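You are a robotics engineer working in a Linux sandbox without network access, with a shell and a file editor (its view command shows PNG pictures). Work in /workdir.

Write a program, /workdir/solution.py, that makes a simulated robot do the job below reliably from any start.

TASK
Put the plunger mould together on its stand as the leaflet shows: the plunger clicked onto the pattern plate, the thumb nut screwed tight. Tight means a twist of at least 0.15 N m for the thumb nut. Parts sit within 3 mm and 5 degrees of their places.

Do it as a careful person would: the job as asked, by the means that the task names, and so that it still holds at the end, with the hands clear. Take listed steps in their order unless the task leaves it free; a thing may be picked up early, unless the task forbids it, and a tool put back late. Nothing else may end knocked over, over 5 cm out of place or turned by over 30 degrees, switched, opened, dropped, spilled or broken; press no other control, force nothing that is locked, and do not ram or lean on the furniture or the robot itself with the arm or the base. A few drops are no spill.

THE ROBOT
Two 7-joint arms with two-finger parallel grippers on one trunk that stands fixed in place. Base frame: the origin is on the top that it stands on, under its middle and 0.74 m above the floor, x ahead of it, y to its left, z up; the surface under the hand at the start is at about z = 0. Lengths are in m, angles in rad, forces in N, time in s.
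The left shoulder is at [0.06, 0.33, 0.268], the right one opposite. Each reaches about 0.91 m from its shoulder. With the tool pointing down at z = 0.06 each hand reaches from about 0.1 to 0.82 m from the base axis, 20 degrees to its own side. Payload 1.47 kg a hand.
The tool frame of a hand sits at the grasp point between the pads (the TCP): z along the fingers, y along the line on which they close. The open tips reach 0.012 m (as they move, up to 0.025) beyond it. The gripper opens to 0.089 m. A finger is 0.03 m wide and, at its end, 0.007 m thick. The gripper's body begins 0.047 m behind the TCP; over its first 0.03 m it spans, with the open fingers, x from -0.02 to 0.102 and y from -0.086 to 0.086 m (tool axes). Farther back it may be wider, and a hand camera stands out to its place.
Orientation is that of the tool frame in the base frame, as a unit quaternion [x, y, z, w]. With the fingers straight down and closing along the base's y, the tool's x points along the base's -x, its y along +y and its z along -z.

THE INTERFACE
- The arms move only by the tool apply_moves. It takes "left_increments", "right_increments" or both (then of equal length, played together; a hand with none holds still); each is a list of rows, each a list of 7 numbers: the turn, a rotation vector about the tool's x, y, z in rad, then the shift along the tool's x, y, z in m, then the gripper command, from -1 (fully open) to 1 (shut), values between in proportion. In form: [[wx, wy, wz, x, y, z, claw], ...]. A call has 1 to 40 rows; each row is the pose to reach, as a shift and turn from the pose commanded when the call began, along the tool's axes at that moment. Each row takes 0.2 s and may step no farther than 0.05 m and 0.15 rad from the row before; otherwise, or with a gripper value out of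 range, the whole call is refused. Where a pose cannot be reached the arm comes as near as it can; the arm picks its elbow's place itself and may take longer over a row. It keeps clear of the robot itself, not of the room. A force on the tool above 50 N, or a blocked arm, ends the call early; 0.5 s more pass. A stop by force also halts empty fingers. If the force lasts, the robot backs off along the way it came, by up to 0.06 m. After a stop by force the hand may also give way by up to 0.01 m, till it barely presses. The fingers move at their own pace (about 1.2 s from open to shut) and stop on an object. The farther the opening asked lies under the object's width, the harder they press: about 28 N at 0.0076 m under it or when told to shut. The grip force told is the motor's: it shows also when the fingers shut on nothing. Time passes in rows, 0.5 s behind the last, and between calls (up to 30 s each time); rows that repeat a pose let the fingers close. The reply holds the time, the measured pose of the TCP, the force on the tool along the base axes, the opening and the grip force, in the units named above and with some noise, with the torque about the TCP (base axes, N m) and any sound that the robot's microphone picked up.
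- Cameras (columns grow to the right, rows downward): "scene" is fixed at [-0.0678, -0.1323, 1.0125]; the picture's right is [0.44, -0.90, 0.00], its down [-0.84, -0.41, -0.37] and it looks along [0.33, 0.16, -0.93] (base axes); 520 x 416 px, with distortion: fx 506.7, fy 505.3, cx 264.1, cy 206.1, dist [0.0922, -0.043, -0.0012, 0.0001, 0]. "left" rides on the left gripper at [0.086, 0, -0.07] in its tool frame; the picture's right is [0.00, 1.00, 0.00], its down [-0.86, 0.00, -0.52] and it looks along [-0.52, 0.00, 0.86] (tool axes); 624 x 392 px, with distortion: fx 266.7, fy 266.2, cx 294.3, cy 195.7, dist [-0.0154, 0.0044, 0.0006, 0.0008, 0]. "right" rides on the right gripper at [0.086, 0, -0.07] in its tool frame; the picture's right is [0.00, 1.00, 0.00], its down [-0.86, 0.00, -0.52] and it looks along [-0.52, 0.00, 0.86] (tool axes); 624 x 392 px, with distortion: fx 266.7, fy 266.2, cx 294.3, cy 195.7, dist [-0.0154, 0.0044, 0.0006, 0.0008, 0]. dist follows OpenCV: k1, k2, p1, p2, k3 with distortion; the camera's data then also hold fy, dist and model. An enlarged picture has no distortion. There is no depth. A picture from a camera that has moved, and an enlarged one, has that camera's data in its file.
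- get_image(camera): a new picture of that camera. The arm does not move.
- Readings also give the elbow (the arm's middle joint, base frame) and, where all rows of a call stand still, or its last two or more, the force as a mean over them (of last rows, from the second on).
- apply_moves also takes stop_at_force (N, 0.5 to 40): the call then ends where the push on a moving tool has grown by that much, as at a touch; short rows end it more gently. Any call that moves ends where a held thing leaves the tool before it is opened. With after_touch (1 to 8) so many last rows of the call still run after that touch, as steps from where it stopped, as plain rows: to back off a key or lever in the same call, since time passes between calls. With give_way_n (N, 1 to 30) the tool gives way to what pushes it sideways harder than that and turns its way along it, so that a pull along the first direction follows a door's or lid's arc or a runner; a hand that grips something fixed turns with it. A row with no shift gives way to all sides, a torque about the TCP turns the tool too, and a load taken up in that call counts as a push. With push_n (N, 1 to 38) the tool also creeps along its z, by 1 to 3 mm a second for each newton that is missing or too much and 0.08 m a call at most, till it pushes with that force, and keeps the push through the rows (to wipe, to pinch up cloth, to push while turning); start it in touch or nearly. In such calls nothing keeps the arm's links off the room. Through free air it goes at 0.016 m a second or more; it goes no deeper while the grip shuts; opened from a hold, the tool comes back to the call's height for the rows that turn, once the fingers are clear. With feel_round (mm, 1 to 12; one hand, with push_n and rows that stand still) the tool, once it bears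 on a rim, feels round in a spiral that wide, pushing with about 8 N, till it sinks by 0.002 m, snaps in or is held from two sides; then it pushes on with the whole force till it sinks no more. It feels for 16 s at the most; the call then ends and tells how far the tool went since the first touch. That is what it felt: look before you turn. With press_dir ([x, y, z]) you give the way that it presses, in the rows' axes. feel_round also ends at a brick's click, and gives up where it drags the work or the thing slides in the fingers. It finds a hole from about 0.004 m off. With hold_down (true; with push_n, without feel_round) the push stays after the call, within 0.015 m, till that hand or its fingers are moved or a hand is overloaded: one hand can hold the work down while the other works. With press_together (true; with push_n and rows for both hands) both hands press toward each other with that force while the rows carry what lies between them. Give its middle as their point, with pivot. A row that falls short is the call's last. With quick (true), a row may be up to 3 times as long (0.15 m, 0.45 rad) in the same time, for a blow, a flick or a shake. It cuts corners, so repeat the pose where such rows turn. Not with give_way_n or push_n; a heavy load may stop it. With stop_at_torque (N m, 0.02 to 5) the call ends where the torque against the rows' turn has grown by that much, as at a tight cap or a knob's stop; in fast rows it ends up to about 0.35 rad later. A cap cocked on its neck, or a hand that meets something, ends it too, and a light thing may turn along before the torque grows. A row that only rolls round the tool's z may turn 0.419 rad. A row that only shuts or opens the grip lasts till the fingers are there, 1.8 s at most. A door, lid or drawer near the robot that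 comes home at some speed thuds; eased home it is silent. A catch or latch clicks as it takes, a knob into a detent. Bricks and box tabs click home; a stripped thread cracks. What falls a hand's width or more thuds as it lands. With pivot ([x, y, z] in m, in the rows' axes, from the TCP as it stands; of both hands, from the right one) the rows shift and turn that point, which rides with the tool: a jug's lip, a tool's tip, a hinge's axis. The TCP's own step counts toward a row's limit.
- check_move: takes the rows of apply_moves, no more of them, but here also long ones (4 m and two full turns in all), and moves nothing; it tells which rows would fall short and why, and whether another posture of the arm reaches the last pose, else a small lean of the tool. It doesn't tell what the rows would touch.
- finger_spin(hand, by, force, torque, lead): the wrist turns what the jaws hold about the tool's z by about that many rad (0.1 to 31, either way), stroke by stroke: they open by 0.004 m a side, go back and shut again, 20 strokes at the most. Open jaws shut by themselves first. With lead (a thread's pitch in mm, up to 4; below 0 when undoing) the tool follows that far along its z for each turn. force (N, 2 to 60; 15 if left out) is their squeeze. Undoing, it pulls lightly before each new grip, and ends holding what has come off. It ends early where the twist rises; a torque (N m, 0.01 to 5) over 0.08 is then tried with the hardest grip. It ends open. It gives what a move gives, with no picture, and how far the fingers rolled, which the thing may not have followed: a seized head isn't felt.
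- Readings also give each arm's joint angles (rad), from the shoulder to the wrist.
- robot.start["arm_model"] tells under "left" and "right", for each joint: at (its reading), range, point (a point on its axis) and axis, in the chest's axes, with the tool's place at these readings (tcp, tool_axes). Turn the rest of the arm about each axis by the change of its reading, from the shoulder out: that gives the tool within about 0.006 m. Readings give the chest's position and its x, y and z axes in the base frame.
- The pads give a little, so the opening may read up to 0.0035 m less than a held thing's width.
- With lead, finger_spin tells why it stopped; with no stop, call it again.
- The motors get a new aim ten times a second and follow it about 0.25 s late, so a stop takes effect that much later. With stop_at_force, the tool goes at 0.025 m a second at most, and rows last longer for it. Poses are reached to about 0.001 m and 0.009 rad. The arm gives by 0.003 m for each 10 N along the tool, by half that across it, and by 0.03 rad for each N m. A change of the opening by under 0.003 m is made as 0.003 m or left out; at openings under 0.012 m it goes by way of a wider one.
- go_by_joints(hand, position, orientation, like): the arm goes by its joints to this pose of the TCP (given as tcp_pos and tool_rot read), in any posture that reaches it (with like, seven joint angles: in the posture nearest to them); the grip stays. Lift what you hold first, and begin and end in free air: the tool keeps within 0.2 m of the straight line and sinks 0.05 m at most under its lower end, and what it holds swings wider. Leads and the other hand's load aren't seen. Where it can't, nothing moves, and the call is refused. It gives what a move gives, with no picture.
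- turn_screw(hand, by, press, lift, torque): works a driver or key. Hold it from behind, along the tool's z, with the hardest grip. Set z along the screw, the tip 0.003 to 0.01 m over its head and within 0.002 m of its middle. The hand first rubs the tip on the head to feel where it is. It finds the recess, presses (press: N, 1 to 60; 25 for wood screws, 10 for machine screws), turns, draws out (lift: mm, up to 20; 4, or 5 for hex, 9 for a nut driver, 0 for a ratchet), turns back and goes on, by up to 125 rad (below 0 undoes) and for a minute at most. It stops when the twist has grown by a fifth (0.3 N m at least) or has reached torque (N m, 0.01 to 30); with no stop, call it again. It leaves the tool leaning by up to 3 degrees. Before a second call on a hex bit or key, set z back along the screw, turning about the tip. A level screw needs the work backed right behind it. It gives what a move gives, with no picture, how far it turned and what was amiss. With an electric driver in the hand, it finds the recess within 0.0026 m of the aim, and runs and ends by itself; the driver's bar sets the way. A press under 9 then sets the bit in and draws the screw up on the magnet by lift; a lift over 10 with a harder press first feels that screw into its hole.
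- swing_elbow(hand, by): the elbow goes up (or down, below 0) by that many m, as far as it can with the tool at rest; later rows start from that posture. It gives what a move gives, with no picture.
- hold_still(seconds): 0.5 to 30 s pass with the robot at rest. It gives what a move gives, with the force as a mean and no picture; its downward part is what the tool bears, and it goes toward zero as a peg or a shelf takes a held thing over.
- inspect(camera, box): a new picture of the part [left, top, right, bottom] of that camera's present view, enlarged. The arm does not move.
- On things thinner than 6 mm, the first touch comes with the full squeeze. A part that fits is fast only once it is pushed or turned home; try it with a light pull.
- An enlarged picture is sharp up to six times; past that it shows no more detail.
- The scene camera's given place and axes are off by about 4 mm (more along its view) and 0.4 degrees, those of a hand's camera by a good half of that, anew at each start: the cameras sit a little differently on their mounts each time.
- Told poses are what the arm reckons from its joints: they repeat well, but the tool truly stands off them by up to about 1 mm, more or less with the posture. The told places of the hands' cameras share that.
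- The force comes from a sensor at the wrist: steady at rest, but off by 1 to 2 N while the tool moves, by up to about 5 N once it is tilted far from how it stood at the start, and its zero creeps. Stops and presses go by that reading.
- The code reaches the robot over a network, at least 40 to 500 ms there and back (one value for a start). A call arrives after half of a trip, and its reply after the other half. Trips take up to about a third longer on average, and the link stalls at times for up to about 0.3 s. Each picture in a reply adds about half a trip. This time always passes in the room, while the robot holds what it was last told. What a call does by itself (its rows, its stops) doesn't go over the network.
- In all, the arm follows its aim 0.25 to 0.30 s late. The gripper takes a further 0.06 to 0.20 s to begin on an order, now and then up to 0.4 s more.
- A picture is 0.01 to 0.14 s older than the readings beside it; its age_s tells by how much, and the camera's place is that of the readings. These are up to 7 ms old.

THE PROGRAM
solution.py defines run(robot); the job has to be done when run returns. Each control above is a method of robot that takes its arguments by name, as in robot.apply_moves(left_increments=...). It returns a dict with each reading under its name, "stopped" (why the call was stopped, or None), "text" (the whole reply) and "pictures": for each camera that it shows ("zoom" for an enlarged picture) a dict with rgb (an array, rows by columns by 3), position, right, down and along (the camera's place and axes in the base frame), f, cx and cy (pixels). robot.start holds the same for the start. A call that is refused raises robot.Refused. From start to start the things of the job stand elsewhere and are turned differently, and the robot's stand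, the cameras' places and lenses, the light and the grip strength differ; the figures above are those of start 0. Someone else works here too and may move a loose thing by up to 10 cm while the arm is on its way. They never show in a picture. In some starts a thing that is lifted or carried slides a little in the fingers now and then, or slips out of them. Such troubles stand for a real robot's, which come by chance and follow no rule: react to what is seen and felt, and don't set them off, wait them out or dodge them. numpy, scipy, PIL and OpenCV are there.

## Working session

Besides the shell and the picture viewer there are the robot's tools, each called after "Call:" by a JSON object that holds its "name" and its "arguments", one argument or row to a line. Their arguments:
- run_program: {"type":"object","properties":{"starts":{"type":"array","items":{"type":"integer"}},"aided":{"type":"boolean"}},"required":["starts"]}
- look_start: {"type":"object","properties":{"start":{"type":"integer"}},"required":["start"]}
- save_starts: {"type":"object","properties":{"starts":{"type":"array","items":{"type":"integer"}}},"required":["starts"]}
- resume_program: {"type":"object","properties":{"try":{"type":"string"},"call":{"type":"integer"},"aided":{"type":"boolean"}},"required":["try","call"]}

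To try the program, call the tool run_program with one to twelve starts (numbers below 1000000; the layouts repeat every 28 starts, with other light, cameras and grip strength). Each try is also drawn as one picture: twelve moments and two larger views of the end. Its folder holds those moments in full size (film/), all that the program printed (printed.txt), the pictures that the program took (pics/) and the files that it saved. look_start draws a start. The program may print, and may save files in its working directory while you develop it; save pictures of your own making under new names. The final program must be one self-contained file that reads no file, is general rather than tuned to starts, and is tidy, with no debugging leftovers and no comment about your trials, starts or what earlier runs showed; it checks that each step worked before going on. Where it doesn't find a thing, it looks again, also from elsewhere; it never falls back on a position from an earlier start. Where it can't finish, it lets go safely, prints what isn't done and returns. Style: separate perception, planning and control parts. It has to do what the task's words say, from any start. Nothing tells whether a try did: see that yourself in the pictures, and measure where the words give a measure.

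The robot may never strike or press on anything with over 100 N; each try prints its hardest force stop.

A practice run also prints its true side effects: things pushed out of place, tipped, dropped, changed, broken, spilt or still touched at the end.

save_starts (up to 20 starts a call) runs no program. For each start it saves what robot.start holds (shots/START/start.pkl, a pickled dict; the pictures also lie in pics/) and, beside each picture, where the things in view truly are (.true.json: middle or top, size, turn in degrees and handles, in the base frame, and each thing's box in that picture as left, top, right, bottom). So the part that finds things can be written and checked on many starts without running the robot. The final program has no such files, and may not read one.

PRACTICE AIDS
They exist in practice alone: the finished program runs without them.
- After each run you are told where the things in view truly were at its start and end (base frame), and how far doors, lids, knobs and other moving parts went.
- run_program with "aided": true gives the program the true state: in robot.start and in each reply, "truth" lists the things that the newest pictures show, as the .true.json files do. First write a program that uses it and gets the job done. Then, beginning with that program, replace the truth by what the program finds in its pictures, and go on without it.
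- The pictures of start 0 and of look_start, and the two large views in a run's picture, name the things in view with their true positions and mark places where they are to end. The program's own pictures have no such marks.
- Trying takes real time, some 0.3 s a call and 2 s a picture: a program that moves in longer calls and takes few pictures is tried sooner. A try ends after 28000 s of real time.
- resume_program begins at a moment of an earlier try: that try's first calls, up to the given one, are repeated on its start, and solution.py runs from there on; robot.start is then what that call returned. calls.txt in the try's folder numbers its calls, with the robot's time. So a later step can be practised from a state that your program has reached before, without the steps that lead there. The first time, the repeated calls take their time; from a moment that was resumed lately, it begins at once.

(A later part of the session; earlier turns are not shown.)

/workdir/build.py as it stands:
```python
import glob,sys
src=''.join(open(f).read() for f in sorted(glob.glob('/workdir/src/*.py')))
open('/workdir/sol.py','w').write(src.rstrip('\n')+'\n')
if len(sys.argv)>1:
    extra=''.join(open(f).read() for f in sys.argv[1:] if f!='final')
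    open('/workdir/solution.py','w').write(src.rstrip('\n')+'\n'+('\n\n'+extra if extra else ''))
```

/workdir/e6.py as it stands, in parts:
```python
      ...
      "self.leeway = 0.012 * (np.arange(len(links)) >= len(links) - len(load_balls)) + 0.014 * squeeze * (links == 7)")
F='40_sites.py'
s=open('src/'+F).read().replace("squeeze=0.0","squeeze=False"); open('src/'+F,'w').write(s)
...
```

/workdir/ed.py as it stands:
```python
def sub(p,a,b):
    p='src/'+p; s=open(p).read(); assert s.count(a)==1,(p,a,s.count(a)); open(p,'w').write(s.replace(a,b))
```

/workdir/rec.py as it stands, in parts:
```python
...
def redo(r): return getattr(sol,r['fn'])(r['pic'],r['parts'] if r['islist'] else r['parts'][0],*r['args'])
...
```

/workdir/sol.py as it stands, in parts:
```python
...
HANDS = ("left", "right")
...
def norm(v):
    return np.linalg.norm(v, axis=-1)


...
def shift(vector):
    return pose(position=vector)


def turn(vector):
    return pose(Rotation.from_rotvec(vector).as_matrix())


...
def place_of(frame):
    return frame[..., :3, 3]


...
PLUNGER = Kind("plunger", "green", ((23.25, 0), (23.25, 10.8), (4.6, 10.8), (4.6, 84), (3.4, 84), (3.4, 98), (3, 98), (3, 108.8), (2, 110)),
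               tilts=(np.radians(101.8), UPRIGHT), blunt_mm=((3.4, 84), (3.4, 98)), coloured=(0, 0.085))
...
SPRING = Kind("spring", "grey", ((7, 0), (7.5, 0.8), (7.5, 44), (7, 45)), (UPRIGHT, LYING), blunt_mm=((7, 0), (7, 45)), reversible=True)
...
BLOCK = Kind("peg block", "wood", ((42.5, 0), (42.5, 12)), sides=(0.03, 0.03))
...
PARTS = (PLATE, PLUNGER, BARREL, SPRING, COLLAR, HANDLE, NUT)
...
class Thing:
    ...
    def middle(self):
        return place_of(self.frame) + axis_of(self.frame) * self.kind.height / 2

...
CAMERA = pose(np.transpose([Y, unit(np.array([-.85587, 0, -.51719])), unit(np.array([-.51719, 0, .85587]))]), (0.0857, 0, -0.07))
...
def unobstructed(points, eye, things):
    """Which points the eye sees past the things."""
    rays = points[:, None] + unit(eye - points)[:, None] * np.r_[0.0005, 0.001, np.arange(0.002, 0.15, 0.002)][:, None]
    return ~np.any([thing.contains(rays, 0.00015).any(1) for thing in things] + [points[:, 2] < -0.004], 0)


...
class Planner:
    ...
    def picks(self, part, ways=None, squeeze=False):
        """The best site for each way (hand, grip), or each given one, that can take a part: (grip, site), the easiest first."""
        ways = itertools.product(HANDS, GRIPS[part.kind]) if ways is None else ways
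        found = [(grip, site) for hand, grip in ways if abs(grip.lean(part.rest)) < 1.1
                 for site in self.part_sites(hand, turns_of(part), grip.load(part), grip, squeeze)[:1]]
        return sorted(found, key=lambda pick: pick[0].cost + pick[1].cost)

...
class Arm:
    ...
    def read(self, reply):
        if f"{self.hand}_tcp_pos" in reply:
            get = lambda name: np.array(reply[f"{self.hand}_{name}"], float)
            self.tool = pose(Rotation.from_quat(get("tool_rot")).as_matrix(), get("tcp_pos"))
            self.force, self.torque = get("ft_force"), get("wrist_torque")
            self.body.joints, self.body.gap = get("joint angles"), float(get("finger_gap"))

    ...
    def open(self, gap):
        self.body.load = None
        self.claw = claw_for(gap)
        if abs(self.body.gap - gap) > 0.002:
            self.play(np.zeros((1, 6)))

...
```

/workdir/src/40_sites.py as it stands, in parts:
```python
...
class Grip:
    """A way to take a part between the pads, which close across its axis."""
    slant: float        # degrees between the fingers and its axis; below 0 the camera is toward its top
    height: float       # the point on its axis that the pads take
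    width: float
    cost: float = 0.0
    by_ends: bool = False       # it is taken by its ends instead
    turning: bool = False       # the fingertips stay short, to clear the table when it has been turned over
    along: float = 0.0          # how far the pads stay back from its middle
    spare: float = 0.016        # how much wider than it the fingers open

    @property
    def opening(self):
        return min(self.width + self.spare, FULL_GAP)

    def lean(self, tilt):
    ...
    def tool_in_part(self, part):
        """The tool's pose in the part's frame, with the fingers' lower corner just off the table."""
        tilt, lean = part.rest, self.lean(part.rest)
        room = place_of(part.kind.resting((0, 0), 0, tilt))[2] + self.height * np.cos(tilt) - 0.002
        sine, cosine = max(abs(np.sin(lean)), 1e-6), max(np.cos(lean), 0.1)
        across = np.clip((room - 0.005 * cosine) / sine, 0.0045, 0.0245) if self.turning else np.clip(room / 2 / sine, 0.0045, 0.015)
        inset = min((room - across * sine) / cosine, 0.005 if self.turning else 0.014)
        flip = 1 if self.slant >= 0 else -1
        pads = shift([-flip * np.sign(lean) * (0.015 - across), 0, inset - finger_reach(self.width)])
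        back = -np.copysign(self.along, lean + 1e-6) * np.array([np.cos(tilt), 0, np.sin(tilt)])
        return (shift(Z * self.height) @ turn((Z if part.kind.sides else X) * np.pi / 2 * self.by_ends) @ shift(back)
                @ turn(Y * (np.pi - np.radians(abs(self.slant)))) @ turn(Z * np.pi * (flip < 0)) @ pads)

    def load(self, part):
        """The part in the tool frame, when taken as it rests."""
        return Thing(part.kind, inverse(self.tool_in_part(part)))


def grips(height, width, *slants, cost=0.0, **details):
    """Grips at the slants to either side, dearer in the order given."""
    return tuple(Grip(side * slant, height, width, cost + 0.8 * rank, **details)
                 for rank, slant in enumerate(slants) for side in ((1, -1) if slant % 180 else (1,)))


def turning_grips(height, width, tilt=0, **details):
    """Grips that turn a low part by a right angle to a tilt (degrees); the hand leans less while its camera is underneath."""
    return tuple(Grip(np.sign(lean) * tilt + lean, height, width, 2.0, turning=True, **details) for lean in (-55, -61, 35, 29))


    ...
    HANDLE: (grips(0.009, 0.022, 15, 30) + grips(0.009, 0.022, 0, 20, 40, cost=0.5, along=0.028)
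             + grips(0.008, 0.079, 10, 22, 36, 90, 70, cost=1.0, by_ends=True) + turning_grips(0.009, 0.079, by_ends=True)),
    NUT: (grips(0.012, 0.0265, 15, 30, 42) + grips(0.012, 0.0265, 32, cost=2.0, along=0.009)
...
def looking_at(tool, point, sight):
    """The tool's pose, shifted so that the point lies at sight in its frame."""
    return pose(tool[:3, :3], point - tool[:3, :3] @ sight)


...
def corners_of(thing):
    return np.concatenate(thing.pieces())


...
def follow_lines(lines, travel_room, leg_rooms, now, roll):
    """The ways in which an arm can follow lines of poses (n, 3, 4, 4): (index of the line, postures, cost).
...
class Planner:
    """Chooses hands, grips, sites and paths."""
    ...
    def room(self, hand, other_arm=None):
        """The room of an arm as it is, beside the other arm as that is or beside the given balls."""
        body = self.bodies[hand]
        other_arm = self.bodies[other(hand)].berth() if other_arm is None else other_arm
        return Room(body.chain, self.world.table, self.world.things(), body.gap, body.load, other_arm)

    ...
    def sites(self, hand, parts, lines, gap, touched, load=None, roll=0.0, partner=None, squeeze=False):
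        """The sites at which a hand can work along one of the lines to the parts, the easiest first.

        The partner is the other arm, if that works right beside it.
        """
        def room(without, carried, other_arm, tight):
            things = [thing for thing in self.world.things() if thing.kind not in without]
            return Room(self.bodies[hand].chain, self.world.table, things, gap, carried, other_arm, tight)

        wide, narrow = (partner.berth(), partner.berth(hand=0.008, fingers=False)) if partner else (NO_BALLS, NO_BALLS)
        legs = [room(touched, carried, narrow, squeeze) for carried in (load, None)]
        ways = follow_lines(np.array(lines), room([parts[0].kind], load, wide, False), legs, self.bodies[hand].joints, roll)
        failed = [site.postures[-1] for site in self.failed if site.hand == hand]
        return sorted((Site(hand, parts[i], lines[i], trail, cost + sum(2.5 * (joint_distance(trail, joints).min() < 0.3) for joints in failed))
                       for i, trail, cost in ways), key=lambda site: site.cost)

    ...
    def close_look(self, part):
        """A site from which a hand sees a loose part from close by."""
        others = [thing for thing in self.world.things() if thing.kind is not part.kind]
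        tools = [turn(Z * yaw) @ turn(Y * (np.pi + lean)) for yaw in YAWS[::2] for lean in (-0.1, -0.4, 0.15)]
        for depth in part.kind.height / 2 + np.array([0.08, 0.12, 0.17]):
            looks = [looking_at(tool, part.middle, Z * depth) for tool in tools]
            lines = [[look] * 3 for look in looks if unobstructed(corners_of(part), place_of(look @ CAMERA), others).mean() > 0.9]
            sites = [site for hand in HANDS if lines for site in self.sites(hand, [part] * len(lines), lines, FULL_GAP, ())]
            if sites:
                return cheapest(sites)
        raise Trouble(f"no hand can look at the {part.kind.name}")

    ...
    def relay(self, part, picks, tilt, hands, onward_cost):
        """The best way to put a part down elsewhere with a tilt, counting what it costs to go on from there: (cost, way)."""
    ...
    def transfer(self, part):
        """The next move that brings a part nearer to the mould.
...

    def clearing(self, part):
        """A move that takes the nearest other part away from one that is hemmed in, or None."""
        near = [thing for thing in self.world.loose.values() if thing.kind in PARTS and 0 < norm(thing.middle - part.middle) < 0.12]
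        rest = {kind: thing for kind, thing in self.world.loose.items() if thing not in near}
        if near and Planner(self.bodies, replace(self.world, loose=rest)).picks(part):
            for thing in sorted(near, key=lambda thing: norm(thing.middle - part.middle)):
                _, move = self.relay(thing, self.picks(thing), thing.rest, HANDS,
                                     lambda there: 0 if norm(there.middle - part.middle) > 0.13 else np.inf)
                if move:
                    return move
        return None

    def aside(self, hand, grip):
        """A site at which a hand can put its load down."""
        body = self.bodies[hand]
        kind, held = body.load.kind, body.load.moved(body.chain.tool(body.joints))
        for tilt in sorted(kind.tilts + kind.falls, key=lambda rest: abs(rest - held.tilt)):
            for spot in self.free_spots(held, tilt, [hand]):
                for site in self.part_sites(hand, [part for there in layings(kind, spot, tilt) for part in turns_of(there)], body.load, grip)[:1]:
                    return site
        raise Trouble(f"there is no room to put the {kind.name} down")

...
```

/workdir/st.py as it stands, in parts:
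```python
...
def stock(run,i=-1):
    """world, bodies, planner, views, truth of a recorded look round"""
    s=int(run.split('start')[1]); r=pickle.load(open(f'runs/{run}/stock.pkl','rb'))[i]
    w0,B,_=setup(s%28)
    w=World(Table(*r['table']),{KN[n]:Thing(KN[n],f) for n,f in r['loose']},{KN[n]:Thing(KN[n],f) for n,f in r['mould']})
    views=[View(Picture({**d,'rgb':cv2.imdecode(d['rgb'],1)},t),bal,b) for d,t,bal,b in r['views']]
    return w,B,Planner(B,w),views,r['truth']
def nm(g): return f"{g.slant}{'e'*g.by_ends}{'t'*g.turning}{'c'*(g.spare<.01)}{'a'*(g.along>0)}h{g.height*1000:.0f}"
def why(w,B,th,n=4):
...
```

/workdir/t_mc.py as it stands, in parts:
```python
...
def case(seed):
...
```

```bash
cd /workdir && export OMP_NUM_THREADS=1 OPENBLAS_NUM_THREADS=1 && sed -i "s/'a'\*(g.along>0)/'a'*int(g.along>0)/" st.py && python - <<'EOF'
from ed import sub
sub('40_sites.py','''        ways = follow_lines(np.array(lines), room([parts[0].kind], load, wide, False), legs, self.bodies[hand].joints, roll)
''','''        travel = room([parts[0].kind], None if squeeze else load, wide, False)
        ways = follow_lines(np.array(lines), travel, legs, self.bodies[hand].joints, roll)
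''')
EOF
python build.py && python - <<'EOF'
from st import *
for run,k in(('040_start108',PLUNGER),('040_start110',SPRING)):
    w,B,P,V,T=stock(run,6); c=np.array(T[NAMES[k]]['centre']); t=T[NAMES[k]]
    R=[r for r in __import__('rec').load('runs/'+run) if r['fn']=='measure_fallen' and r['parts'][0].kind is k]
    th=__import__('rec').redo(R[-1]) or __import__('rec').redo(R[-2])
    print(run,th.middle.round(3),np.degrees([th.tilt,th.yaw]).round(),c); w.loose[k]=th; t0=time.time()
    try: t=P.transfer(th); print(t.pick.hand,nm(t.grip),t.pick.cost,t.drop.cost,np.degrees(t.drop.part.rest),time.time()-t0)
    except Trouble as e: print(e); why(w,B,th)
EOF
(timeout 500 python t_mc.py "[4,30,49,103,110]+list(range(120,175))" > o1.txt 2>&1 & timeout 500 python t_mc.py "range(175,235)" > o2.txt 2>&1; wait); cat o1.txt o2.txt | awk '/!!/ || /base/ || /149/ || NF>9' | cut -c1-170; cat o1.txt o2.txt | wc -l
```

```text
040_start108 [0.147 0.29  0.014] [ 102. -164.] [0.147 0.29  0.014]
no hand can take the plunger
    r125h50: -12 robot9@[0.06 0.33 0.14] | -7 robot75@[0.06 0.33 0.11]
    l-125h6: -17 self0-7.12 | -9 self0-7.75
    r125ch35: -20 things | -15 robot75@[0.06 0.33 0.11]
    l125ch35: -20 things | -2 self0-7.75
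040_start110 [-0.078 -0.053  0.007] [ 90. 159.] [-0.077 -0.056  0.008]
left -65eah22 3.040369771867686 0.7719284845962343 90.0 14.219226598739624
4 L4 handle 90 [base] !!no hand can take the handle 1s
30 L2 plate 0 [base] R25(4,1) R0(1,0) 20s
49 L21 plate 90 [base] L115e(8,1) R-61t(1,2) R-12(0,1) 21s
103 L19 spring 0 [base] !!no hand can take the spring 5s
110 L26 collar 90 [base] !!no hand can take the collar 3s
125 L13 spring 90 [handle] !!no hand can look at the spring 0s
134 L22 handle 90 [base] !!no hand can take the handle 1s
141 L1 barrel 149 [] L-150(0,2) R-65(1,1) L30(0,0) 10s
149 L9 barrel 0 [] R30(0,1) 2s
154 L14 barrel 149 [] R-115(1,1) R-65(1,1) L30(0,0) 9s
178 L10 spring 90 [peg block] !!no hand can look at the spring 0s
189 L21 barrel 90 [base] L-150(4,2) R-65(1,1) R30(0,1) 9s
190 L22 barrel 149 [] L90(1,1) L30(2,0) L30(0,0) 10s
199 L3 barrel 149 [] L90(1,1) L-70(2,1) R30(0,1) 8s
220 L24 handle 90 [peg block] !!no hand can take the handle 3s
222 L26 barrel 90 [peg block] L90e(0,0) R-65(1,1) L30(0,0) 9s
111
```

```bash
cd /workdir && export OMP_NUM_THREADS=1 OPENBLAS_NUM_THREADS=1 && python - <<'EOF'
from st import *
run,k='040_start108',PLUNGER
w,B,P,V,T=stock(run,6)
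R=[r for r in __import__('rec').load('runs/'+run) if r['fn']=='measure_fallen' and r['parts'][0].kind is k]
th=__import__('rec').redo(R[-1]); w.loose[k]=th; print(place_of(th.frame),th.top)
why(w,B,th,14)
print([(p.hand,nm(g),round(p.cost,1)) for g,p in P.picks(th,squeeze=True)])
from t_mc import case
s,w,B,P,k,th,hit=case(220); print(th.middle,np.degrees(th.yaw),w.loose[BLOCK].middle); why(w,B,th,5)
EOF
```

```text
[0.198 0.305 0.025] [0.095 0.275 0.002]
    r125h50: -12 robot9@[0.06 0.33 0.14] | -7 robot75@[0.06 0.33 0.11]
    l-125h6: -17 self0-7.12 | -9 self0-7.75
    r125ch35: -20 things | -15 robot75@[0.06 0.33 0.11]
    l125ch35: -20 things | -2 self0-7.75
    r-125h6: -18 robot12@[0.06 0.33 0.14] | -22 robot75@[0.06 0.33 0.11]
    l-145h6: -22 things | 8 self0-7.75
    l145ch72: -28 self0-7.23 | -3 travel
    r125h6: -29 things | -25 robot75@[0.06 0.33 0.11]
    l125h6: -29 things | -11 self0-7.75
    r125ch72: -32 robot9@[0.06 0.33 0.14] | 3 slack
    l145h6: -33 things | -3 travel
    l-145ch72: -34 self0-7.12 | -6 travel
    l-125ch35: -35 self0-7.12 | 2 self1-7.12
    r-125ch35: -36 robot12@[0.06 0.33 0.14] | -9 robot75@[0.06 0.33 0.11]
[]
[ 0.372 -0.167  0.011] -36.48125022177696 [ 0.334 -0.106  0.006]
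    r29eth9: -9 things | -4 easel
    r90eh8: -9 things | 30 travel
    r70eh8: -9 things | 19 travel
    r36eh8: -9 things | 20 easel
    r35eth9: -9 things | 16 easel
```

```bash
cd /workdir && export OMP_NUM_THREADS=1 OPENBLAS_NUM_THREADS=1 && cat > e7.py <<'EOF'
from ed import sub
F='40_sites.py'
sub(F,'''    by_ends: bool = False       # it is taken by its ends instead
''','''    lengthwise: bool = False    # a bar is taken by its length, not by its width
    by_ends: bool = False       # the pads close along its axis instead
''')
sub(F,"turn((Z if part.kind.sides else X) * np.pi / 2 * self.by_ends) @ shift(back)","turn(Z * np.pi / 2 * self.lengthwise) @ turn(X * np.pi / 2 * self.by_ends) @ shift(back)")
sub(F,"cost=1.0, by_ends=True) + turning_grips(0.009, 0.079, by_ends=True)),","""cost=1.0, lengthwise=True) + turning_grips(0.009, 0.079, lengthwise=True)
             + grips(0.007, 0.014, 90, 65, cost=3.0, lengthwise=True, by_ends=True, along=0.026)),""")
s=open('src/'+F).read()
a=s.index("    def clearing("); b=s.index("    def aside(")
s=s[:a]+'''    def clearing(self, part):
        """A move that takes another part away from one that it hems in, or None."""
        def distance(thing):
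            return norm(thing.middle - part.middle)

        trial = Planner(self.bodies, replace(self.world, loose=dict(self.world.loose)))
        for thing in sorted(self.world.loose.values(), key=distance):
            if thing.kind in PARTS and 0 < distance(thing) < 0.2:
                del trial.world.loose[thing.kind]
                if trial.picks(part):
                    return self.relay(thing, self.picks(thing), thing.rest, HANDS,
                                      lambda there: 0 if distance(there) > distance(thing) + 0.07 else np.inf)[1]
        return None

'''+s[b:]
open('src/'+F,'w').write(s)
sub(F,'''        for depth in part.kind.height / 2 + np.array([0.08, 0.12, 0.17]):
            looks = [looking_at(tool, part.middle, Z * depth) for tool in tools]
            lines = [[look] * 3 for look in looks if unobstructed(corners_of(part), place_of(look @ CAMERA), others).mean() > 0.9]
''','''        for share, distance in itertools.product((0.9, 0.5), (0.08, 0.12, 0.17)):
            looks = [looking_at(tool, part.middle, Z * (part.kind.height / 2 + distance)) for tool in tools]
            lines = [[look] * 3 for look in looks if unobstructed(corners_of(part), place_of(look @ CAMERA), others).mean() > share]
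''')
EOF
python e7.py && python build.py && grep -n "by_ends" src/*.py | cut -c1-140; python - <<'EOF'
from st import *
for run,k in(('040_start108',PLUNGER),):
    w,B,P,V,T=stock(run,6); c=np.array(T[NAMES[k]]['centre']); t=T[NAMES[k]]
    R=[r for r in __import__('rec').load('runs/'+run) if r['fn']=='measure_fallen' and r['parts'][0].kind is k]
    th=__import__('rec').redo(R[-1]) or __import__('rec').redo(R[-2]); w.loose[k]=th
    for i in range(4):
        try: t=P.transfer(w.loose[k]); print(t.pick.part.kind.name,t.pick.hand,nm(t.grip),t.pick.cost,t.drop.cost,np.degrees(t.drop.part.rest)); w.loose[t.drop.part.kind]=t.drop.part
        except Trouble as e: print(e); why(w,B,th); break
        if t.final: break
EOF
python t_mc.py "[4,125,134,178,220,0,10,17]"
```

```text
src/40_sites.py:11:    by_ends: bool = False       # the pads close along its axis instead
src/40_sites.py:34:        return (shift(Z * self.height) @ turn(Z * np.pi / 2 * self.lengthwise) @ turn(X * np.pi / 2 * self.by_ends) @ shi
src/40_sites.py:55:    ends = functools.partial(grips, kind.height / 2, kind.height, by_ends=True, spare=0.012)
src/40_sites.py:88:             + grips(0.007, 0.014, 90, 65, cost=3.0, lengthwise=True, by_ends=True, along=0.026)),
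no hand can take the plunger
    r125h50: -12 robot9@[0.06 0.33 0.14] | -7 robot75@[0.06 0.33 0.11]
    l-125h6: -17 self0-7.12 | -9 self0-7.75
    r125ch35: -20 things | -15 robot75@[0.06 0.33 0.11]
    l125ch35: -20 things | -2 self0-7.75
4 L4 handle 90 [base] R-65e(4,1) R29t(3,4) L0(0,0) 13s
125 L13 spring 90 [handle] L45(1,0) L-65(1,2) R0(0,0) 20s
134 L22 handle 90 [base] L-65e(4,1) L29t(3,4) L0(0,1) 5s
178 L10 spring 90 [peg block] R-65(2,3) R0(0,0) 15s
220 L24 handle 90 [peg block] R90e(0,0) R29t(3,4) R0(0,0) 6s
0 L0 handle 90 [] L-61t(3,7) L0(0,0) 5s
10 L10 handle 90 [] R90e(1,0) R29t(3,4) R0(0,0) 6s
17 L17 handle 90 [] R90e(1,0) R29t(3,4) R0(0,0) 5s
```

```bash
cd /workdir && wc -l src/* && cat build.py && cat hooks.py && cat stress.py
```

```text
    95 src/00_head.py
   148 src/10_things.py
   348 src/20_see.py
   148 src/25_fit.py
    95 src/27_measure.py
   140 src/30_kin.py
   143 src/35_plan.py
   557 src/40_sites.py
   179 src/50_arm.py
   559 src/60_job.py
  2412 total
import glob,sys
src=''.join(open(f).read() for f in sorted(glob.glob('/workdir/src/*.py')))
open('/workdir/sol.py','w').write(src.rstrip('\n')+'\n')
if len(sys.argv)>1:
    extra=''.join(open(f).read() for f in sys.argv[1:] if f!='final')
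    open('/workdir/solution.py','w').write(src.rstrip('\n')+'\n'+('\n\n'+extra if extra else ''))
import pickle, time, traceback
np.set_printoptions(precision=1, suppress=True, linewidth=200)
NAMES={STAND:'mould stand',PLATE:'pattern plate',PLUNGER:'plunger',BARREL:'mould barrel',SPRING:'coil spring',COLLAR:'spring collar',HANDLE:'cross handle',NUT:'thumb nut',BLOCK:'peg block',TUB:'sealed corn starch tub'}
DEV={'truth':{},'t':0,'n':0,'rec':[],'log':[],'job':None}
def log(*a):
    DEV['log'].append(f"[{DEV['n']} {DEV['t']:.0f}] "+' '.join(map(str,a)))
def say(*a):
    log(*a); print(DEV['log'][-1])
_call=Rig.call
def call(self,control,**kw):
    DEV['n']+=1
    try: r=_call(self,control,**kw)
    except Trouble as e: say('REFUSED',control,e); raise
    DEV['t']=r.get('t',DEV['t'])
    if 'truth' in r and control in('inspect','get_image'): DEV['truth']={t['name']:t for t in r['truth']}; DEV.setdefault('alltruth',{}).update(DEV['truth'])
    if control not in('inspect','get_image','hold_still'):
        h=kw.get('hand') or ('left' if 'left_increments' in kw else 'right'); a=self.arms[h]
        extra=[l for l in r['text'].split('\n') if l and not l.startswith(('t:','left_','right_','chest ','head pan','left joints allow','right joints allow','stops so','hardest'))]
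        o={k:v for k,v in kw.items() if k in('stop_at_force','push_n','feel_round','stop_at_torque')}
        log(h[0],control[:5],len(kw.get(h+'_increments',[])),o or '','p',a.tool[:3,3]*1000,'F',a.force,'T',(a.torque*100).round(),'g',round(a.body.gap*1000,1),
            *([f"dq {np.abs(a.body.joints-kw['like']).max():.2f}"] if 'like' in kw else []),*[e[:150] for e in extra])
    return r
Rig.call=call
def plain(t): return (t.kind.name,t.frame) if t.kind.name!='finger' else ('finger',t.frame)
def spy(name):
    f=globals()[name]
    def g(picture,part,*a,**k):
        a+=tuple(k.values()); DEV['share']=None; out=f(picture,part,*a)
        ps=part if isinstance(part,list) else [part]
        DEV['rec'].append(dict(fn=name,n=DEV['n'],rgb=picture.rgb,position=picture.position,axes=picture.axes,focal=picture.focal,centre=picture.centre,
            parts=[plain(p) for p in ps],args=[[plain(t) for t in x] if isinstance(x,list) else x for x in a],truth=DEV['truth'],islist=isinstance(part,list)))
        m=f"{name[8:]} {ps[-1].kind.name} share {DEV['share']:.2f}"
        if isinstance(out,Thing):
            m+=f" moved {(out.middle-part.middle)*1000} tilt {np.degrees(out.tilt):.1f}"
            t=DEV['truth'].get(NAMES.get(out.kind))
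            if out.kind is SHANK and 'plunger' in DEV['truth']: m+=f" yawerr {wrap(np.degrees(out.yaw)-DEV['truth']['plunger']['yaw'],90):.0f}"
            if t: m+=f" err {(out.middle-t['centre'])*1000} truetilt {t['tilt']}"+(f" yawerr {wrap(np.degrees(out.yaw)-t['yaw'],180):.0f}" if out.kind.sides else '')
        elif out is not None:
            m+=f" moved {out*1000}"; t=DEV['truth'].get(NAMES.get(ps[-1].kind))
            if t: m+=f" err {(ps[-1].middle+out-t['centre'])*1000}"
        else: m+=' NONE'
        log(m); return out
    globals()[name]=g
_measure=measure
def measure(*a):
    r=_measure(*a); DEV['share']=r[1]; return r
for n in [n for n in list(globals()) if n.startswith('measure_')]: spy(n)
_transfer=Planner.transfer
def transfer(self,part):
    t=_transfer(self,part); log('PLAN',t.pick.part.kind.name,round(np.degrees(t.pick.part.rest)),t.pick.hand,str(t.grip.slant)+'e'*t.grip.by_ends+'t'*t.grip.turning,f'{t.pick.cost:.1f} {t.drop.cost:.1f}','final' if t.final else t.drop.part.middle*1000); return t
Planner.transfer=transfer
_tight=Planner.tightening
def tightening(self,y):
    h,t=_tight(self,y); log('PLAN hold',h.hand,f'{np.degrees(angle_between(axis_of(h.poses[-1]),-Z)):.0f} {h.cost:.1f} {t.cost:.1f} yaw {np.degrees(y):.0f} to {np.degrees(h.part.yaw):.0f}'); return h,t
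Planner.tightening=tightening
_cs=colour_share
def colour_share(p,b,part):
    v=_cs(p,b,part); log('colour',part.kind.name,f'{v:.2f}'); return v
_wl=Planner.workload
def workload(self,st):
    n=len(DEV['log']); v=_wl(self,st); del DEV['log'][n:]; log('workload',st.middle*1000,f'{v:.1f}'); return v
Planner.workload=workload
_ts=Job.take_stock
_vo=Job.views_of
def views_of(arm,shots):
    vs=_vo(arm,shots)
    for v,(d,t,b) in zip(vs,shots): v.raw=({**d,'rgb':cv2.imencode('.png',d['rgb'])[1]},t@arm.mount,arm.balance,b)
    return vs
Job.views_of=staticmethod(views_of)
def take_stock(self,views):
    w=self.world
    if w.mould: DEV.setdefault('stock',[]).append(dict(n=DEV['n'],views=[v.raw for v in views],table=(w.table.edges,w.table.easel),loose=[plain(t) for t in w.loose.values()],mould=[plain(t) for t in w.mould.values()],truth=dict(DEV.get('alltruth',{}))))
    _ts(self,views); T=DEV.get('alltruth',{}); m='STOCK'
    for k,n in NAMES.items():
        t={**self.world.loose,**self.world.mould}.get(k)
        if n in T and k is not BLOCK and (k in self.world.loose or k is STAND or t is None):
            e=norm(t.middle-T[n]['centre'])*1000 if t else 999
            if e>6: m+=f" {k.name}: err {e:.0f} true {np.array(T[n]['centre'])*1000} tilt {T[n]['tilt']};"
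    log(m)
Job.take_stock=take_stock
_init=Trouble.__init__
def init(self,*a): _init(self,*a); log('TROUBLE',*a)
Trouble.__init__=init
_run=run
def run(robot):
    try: _run(robot)
    except Exception: say(traceback.format_exc()[-500:])
    finally:
        print('calls',DEV['n'],'t',DEV['t'],'cpu',round(time.process_time()))
        open('log.txt','w').write('\n'.join(DEV['log'])+'\n')
        for r in DEV['rec']: r['rgb']=cv2.imencode('.png',r['rgb'])[1]
        pickle.dump(DEV['rec'],open('rec.pkl','wb')); pickle.dump(DEV.get('stock',[]),open('stock.pkl','wb'))
_tg=Job.tighten
def tighten(self):
    _tg(self); T=DEV['truth']
    if all(k in T for k in('plunger','cross handle','thumb nut')): print('FINAL yaw',wrap(T['plunger']['yaw']-T['cross handle']['yaw'],90),'nut z',T['thumb nut']['foot_top_z'][0],'last T',[l.split('T [')[1].split(']')[0].split()[-1] for l in DEV['log'] if ' apply 1 ' in l and float(l.split(' g ')[1].split()[0])<30][-5:])
Job.tighten=tighten

_take=Job.take
def take(self,site,grip):
    _take(self,site,grip)
    if 'drops' not in DEV:
        DEV['rg']=np.random.default_rng(int(abs(self.arms['left'].balance.sum())*1e6)); DEV['drops']=[PARTS[i] for i in DEV['rg'].permutation(7)[:4]]
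    k=site.part.kind; rg=DEV['rg']
    if k in DEV['drops']:
        DEV['drops'].remove(k); arm=self.arms[site.hand]; room=self.planner.room(site.hand)
        for _ in range(30):
            t=shift([*rg.normal(0,.015,2),rg.uniform(0,.06)])@turned_about(arm.tool,heading(rg.uniform(0,6.3))*rg.uniform(.25,.6),place_of(arm.tool))
            q,ok=arm.body.chain.solve(t[None],arm.body.joints[None])
            if ok[0] and room.travel_gap(q)[0]>0.01 and arm.body.chain.slack(q)[0]>.1 and joint_distance(q[0],arm.body.joints)<1: arm.move(t); break
        log('FORCED DROP',k.name); arm.open(arm.grip.opening); arm.shut()
        raise Trouble('forced')
Job.take=take
```

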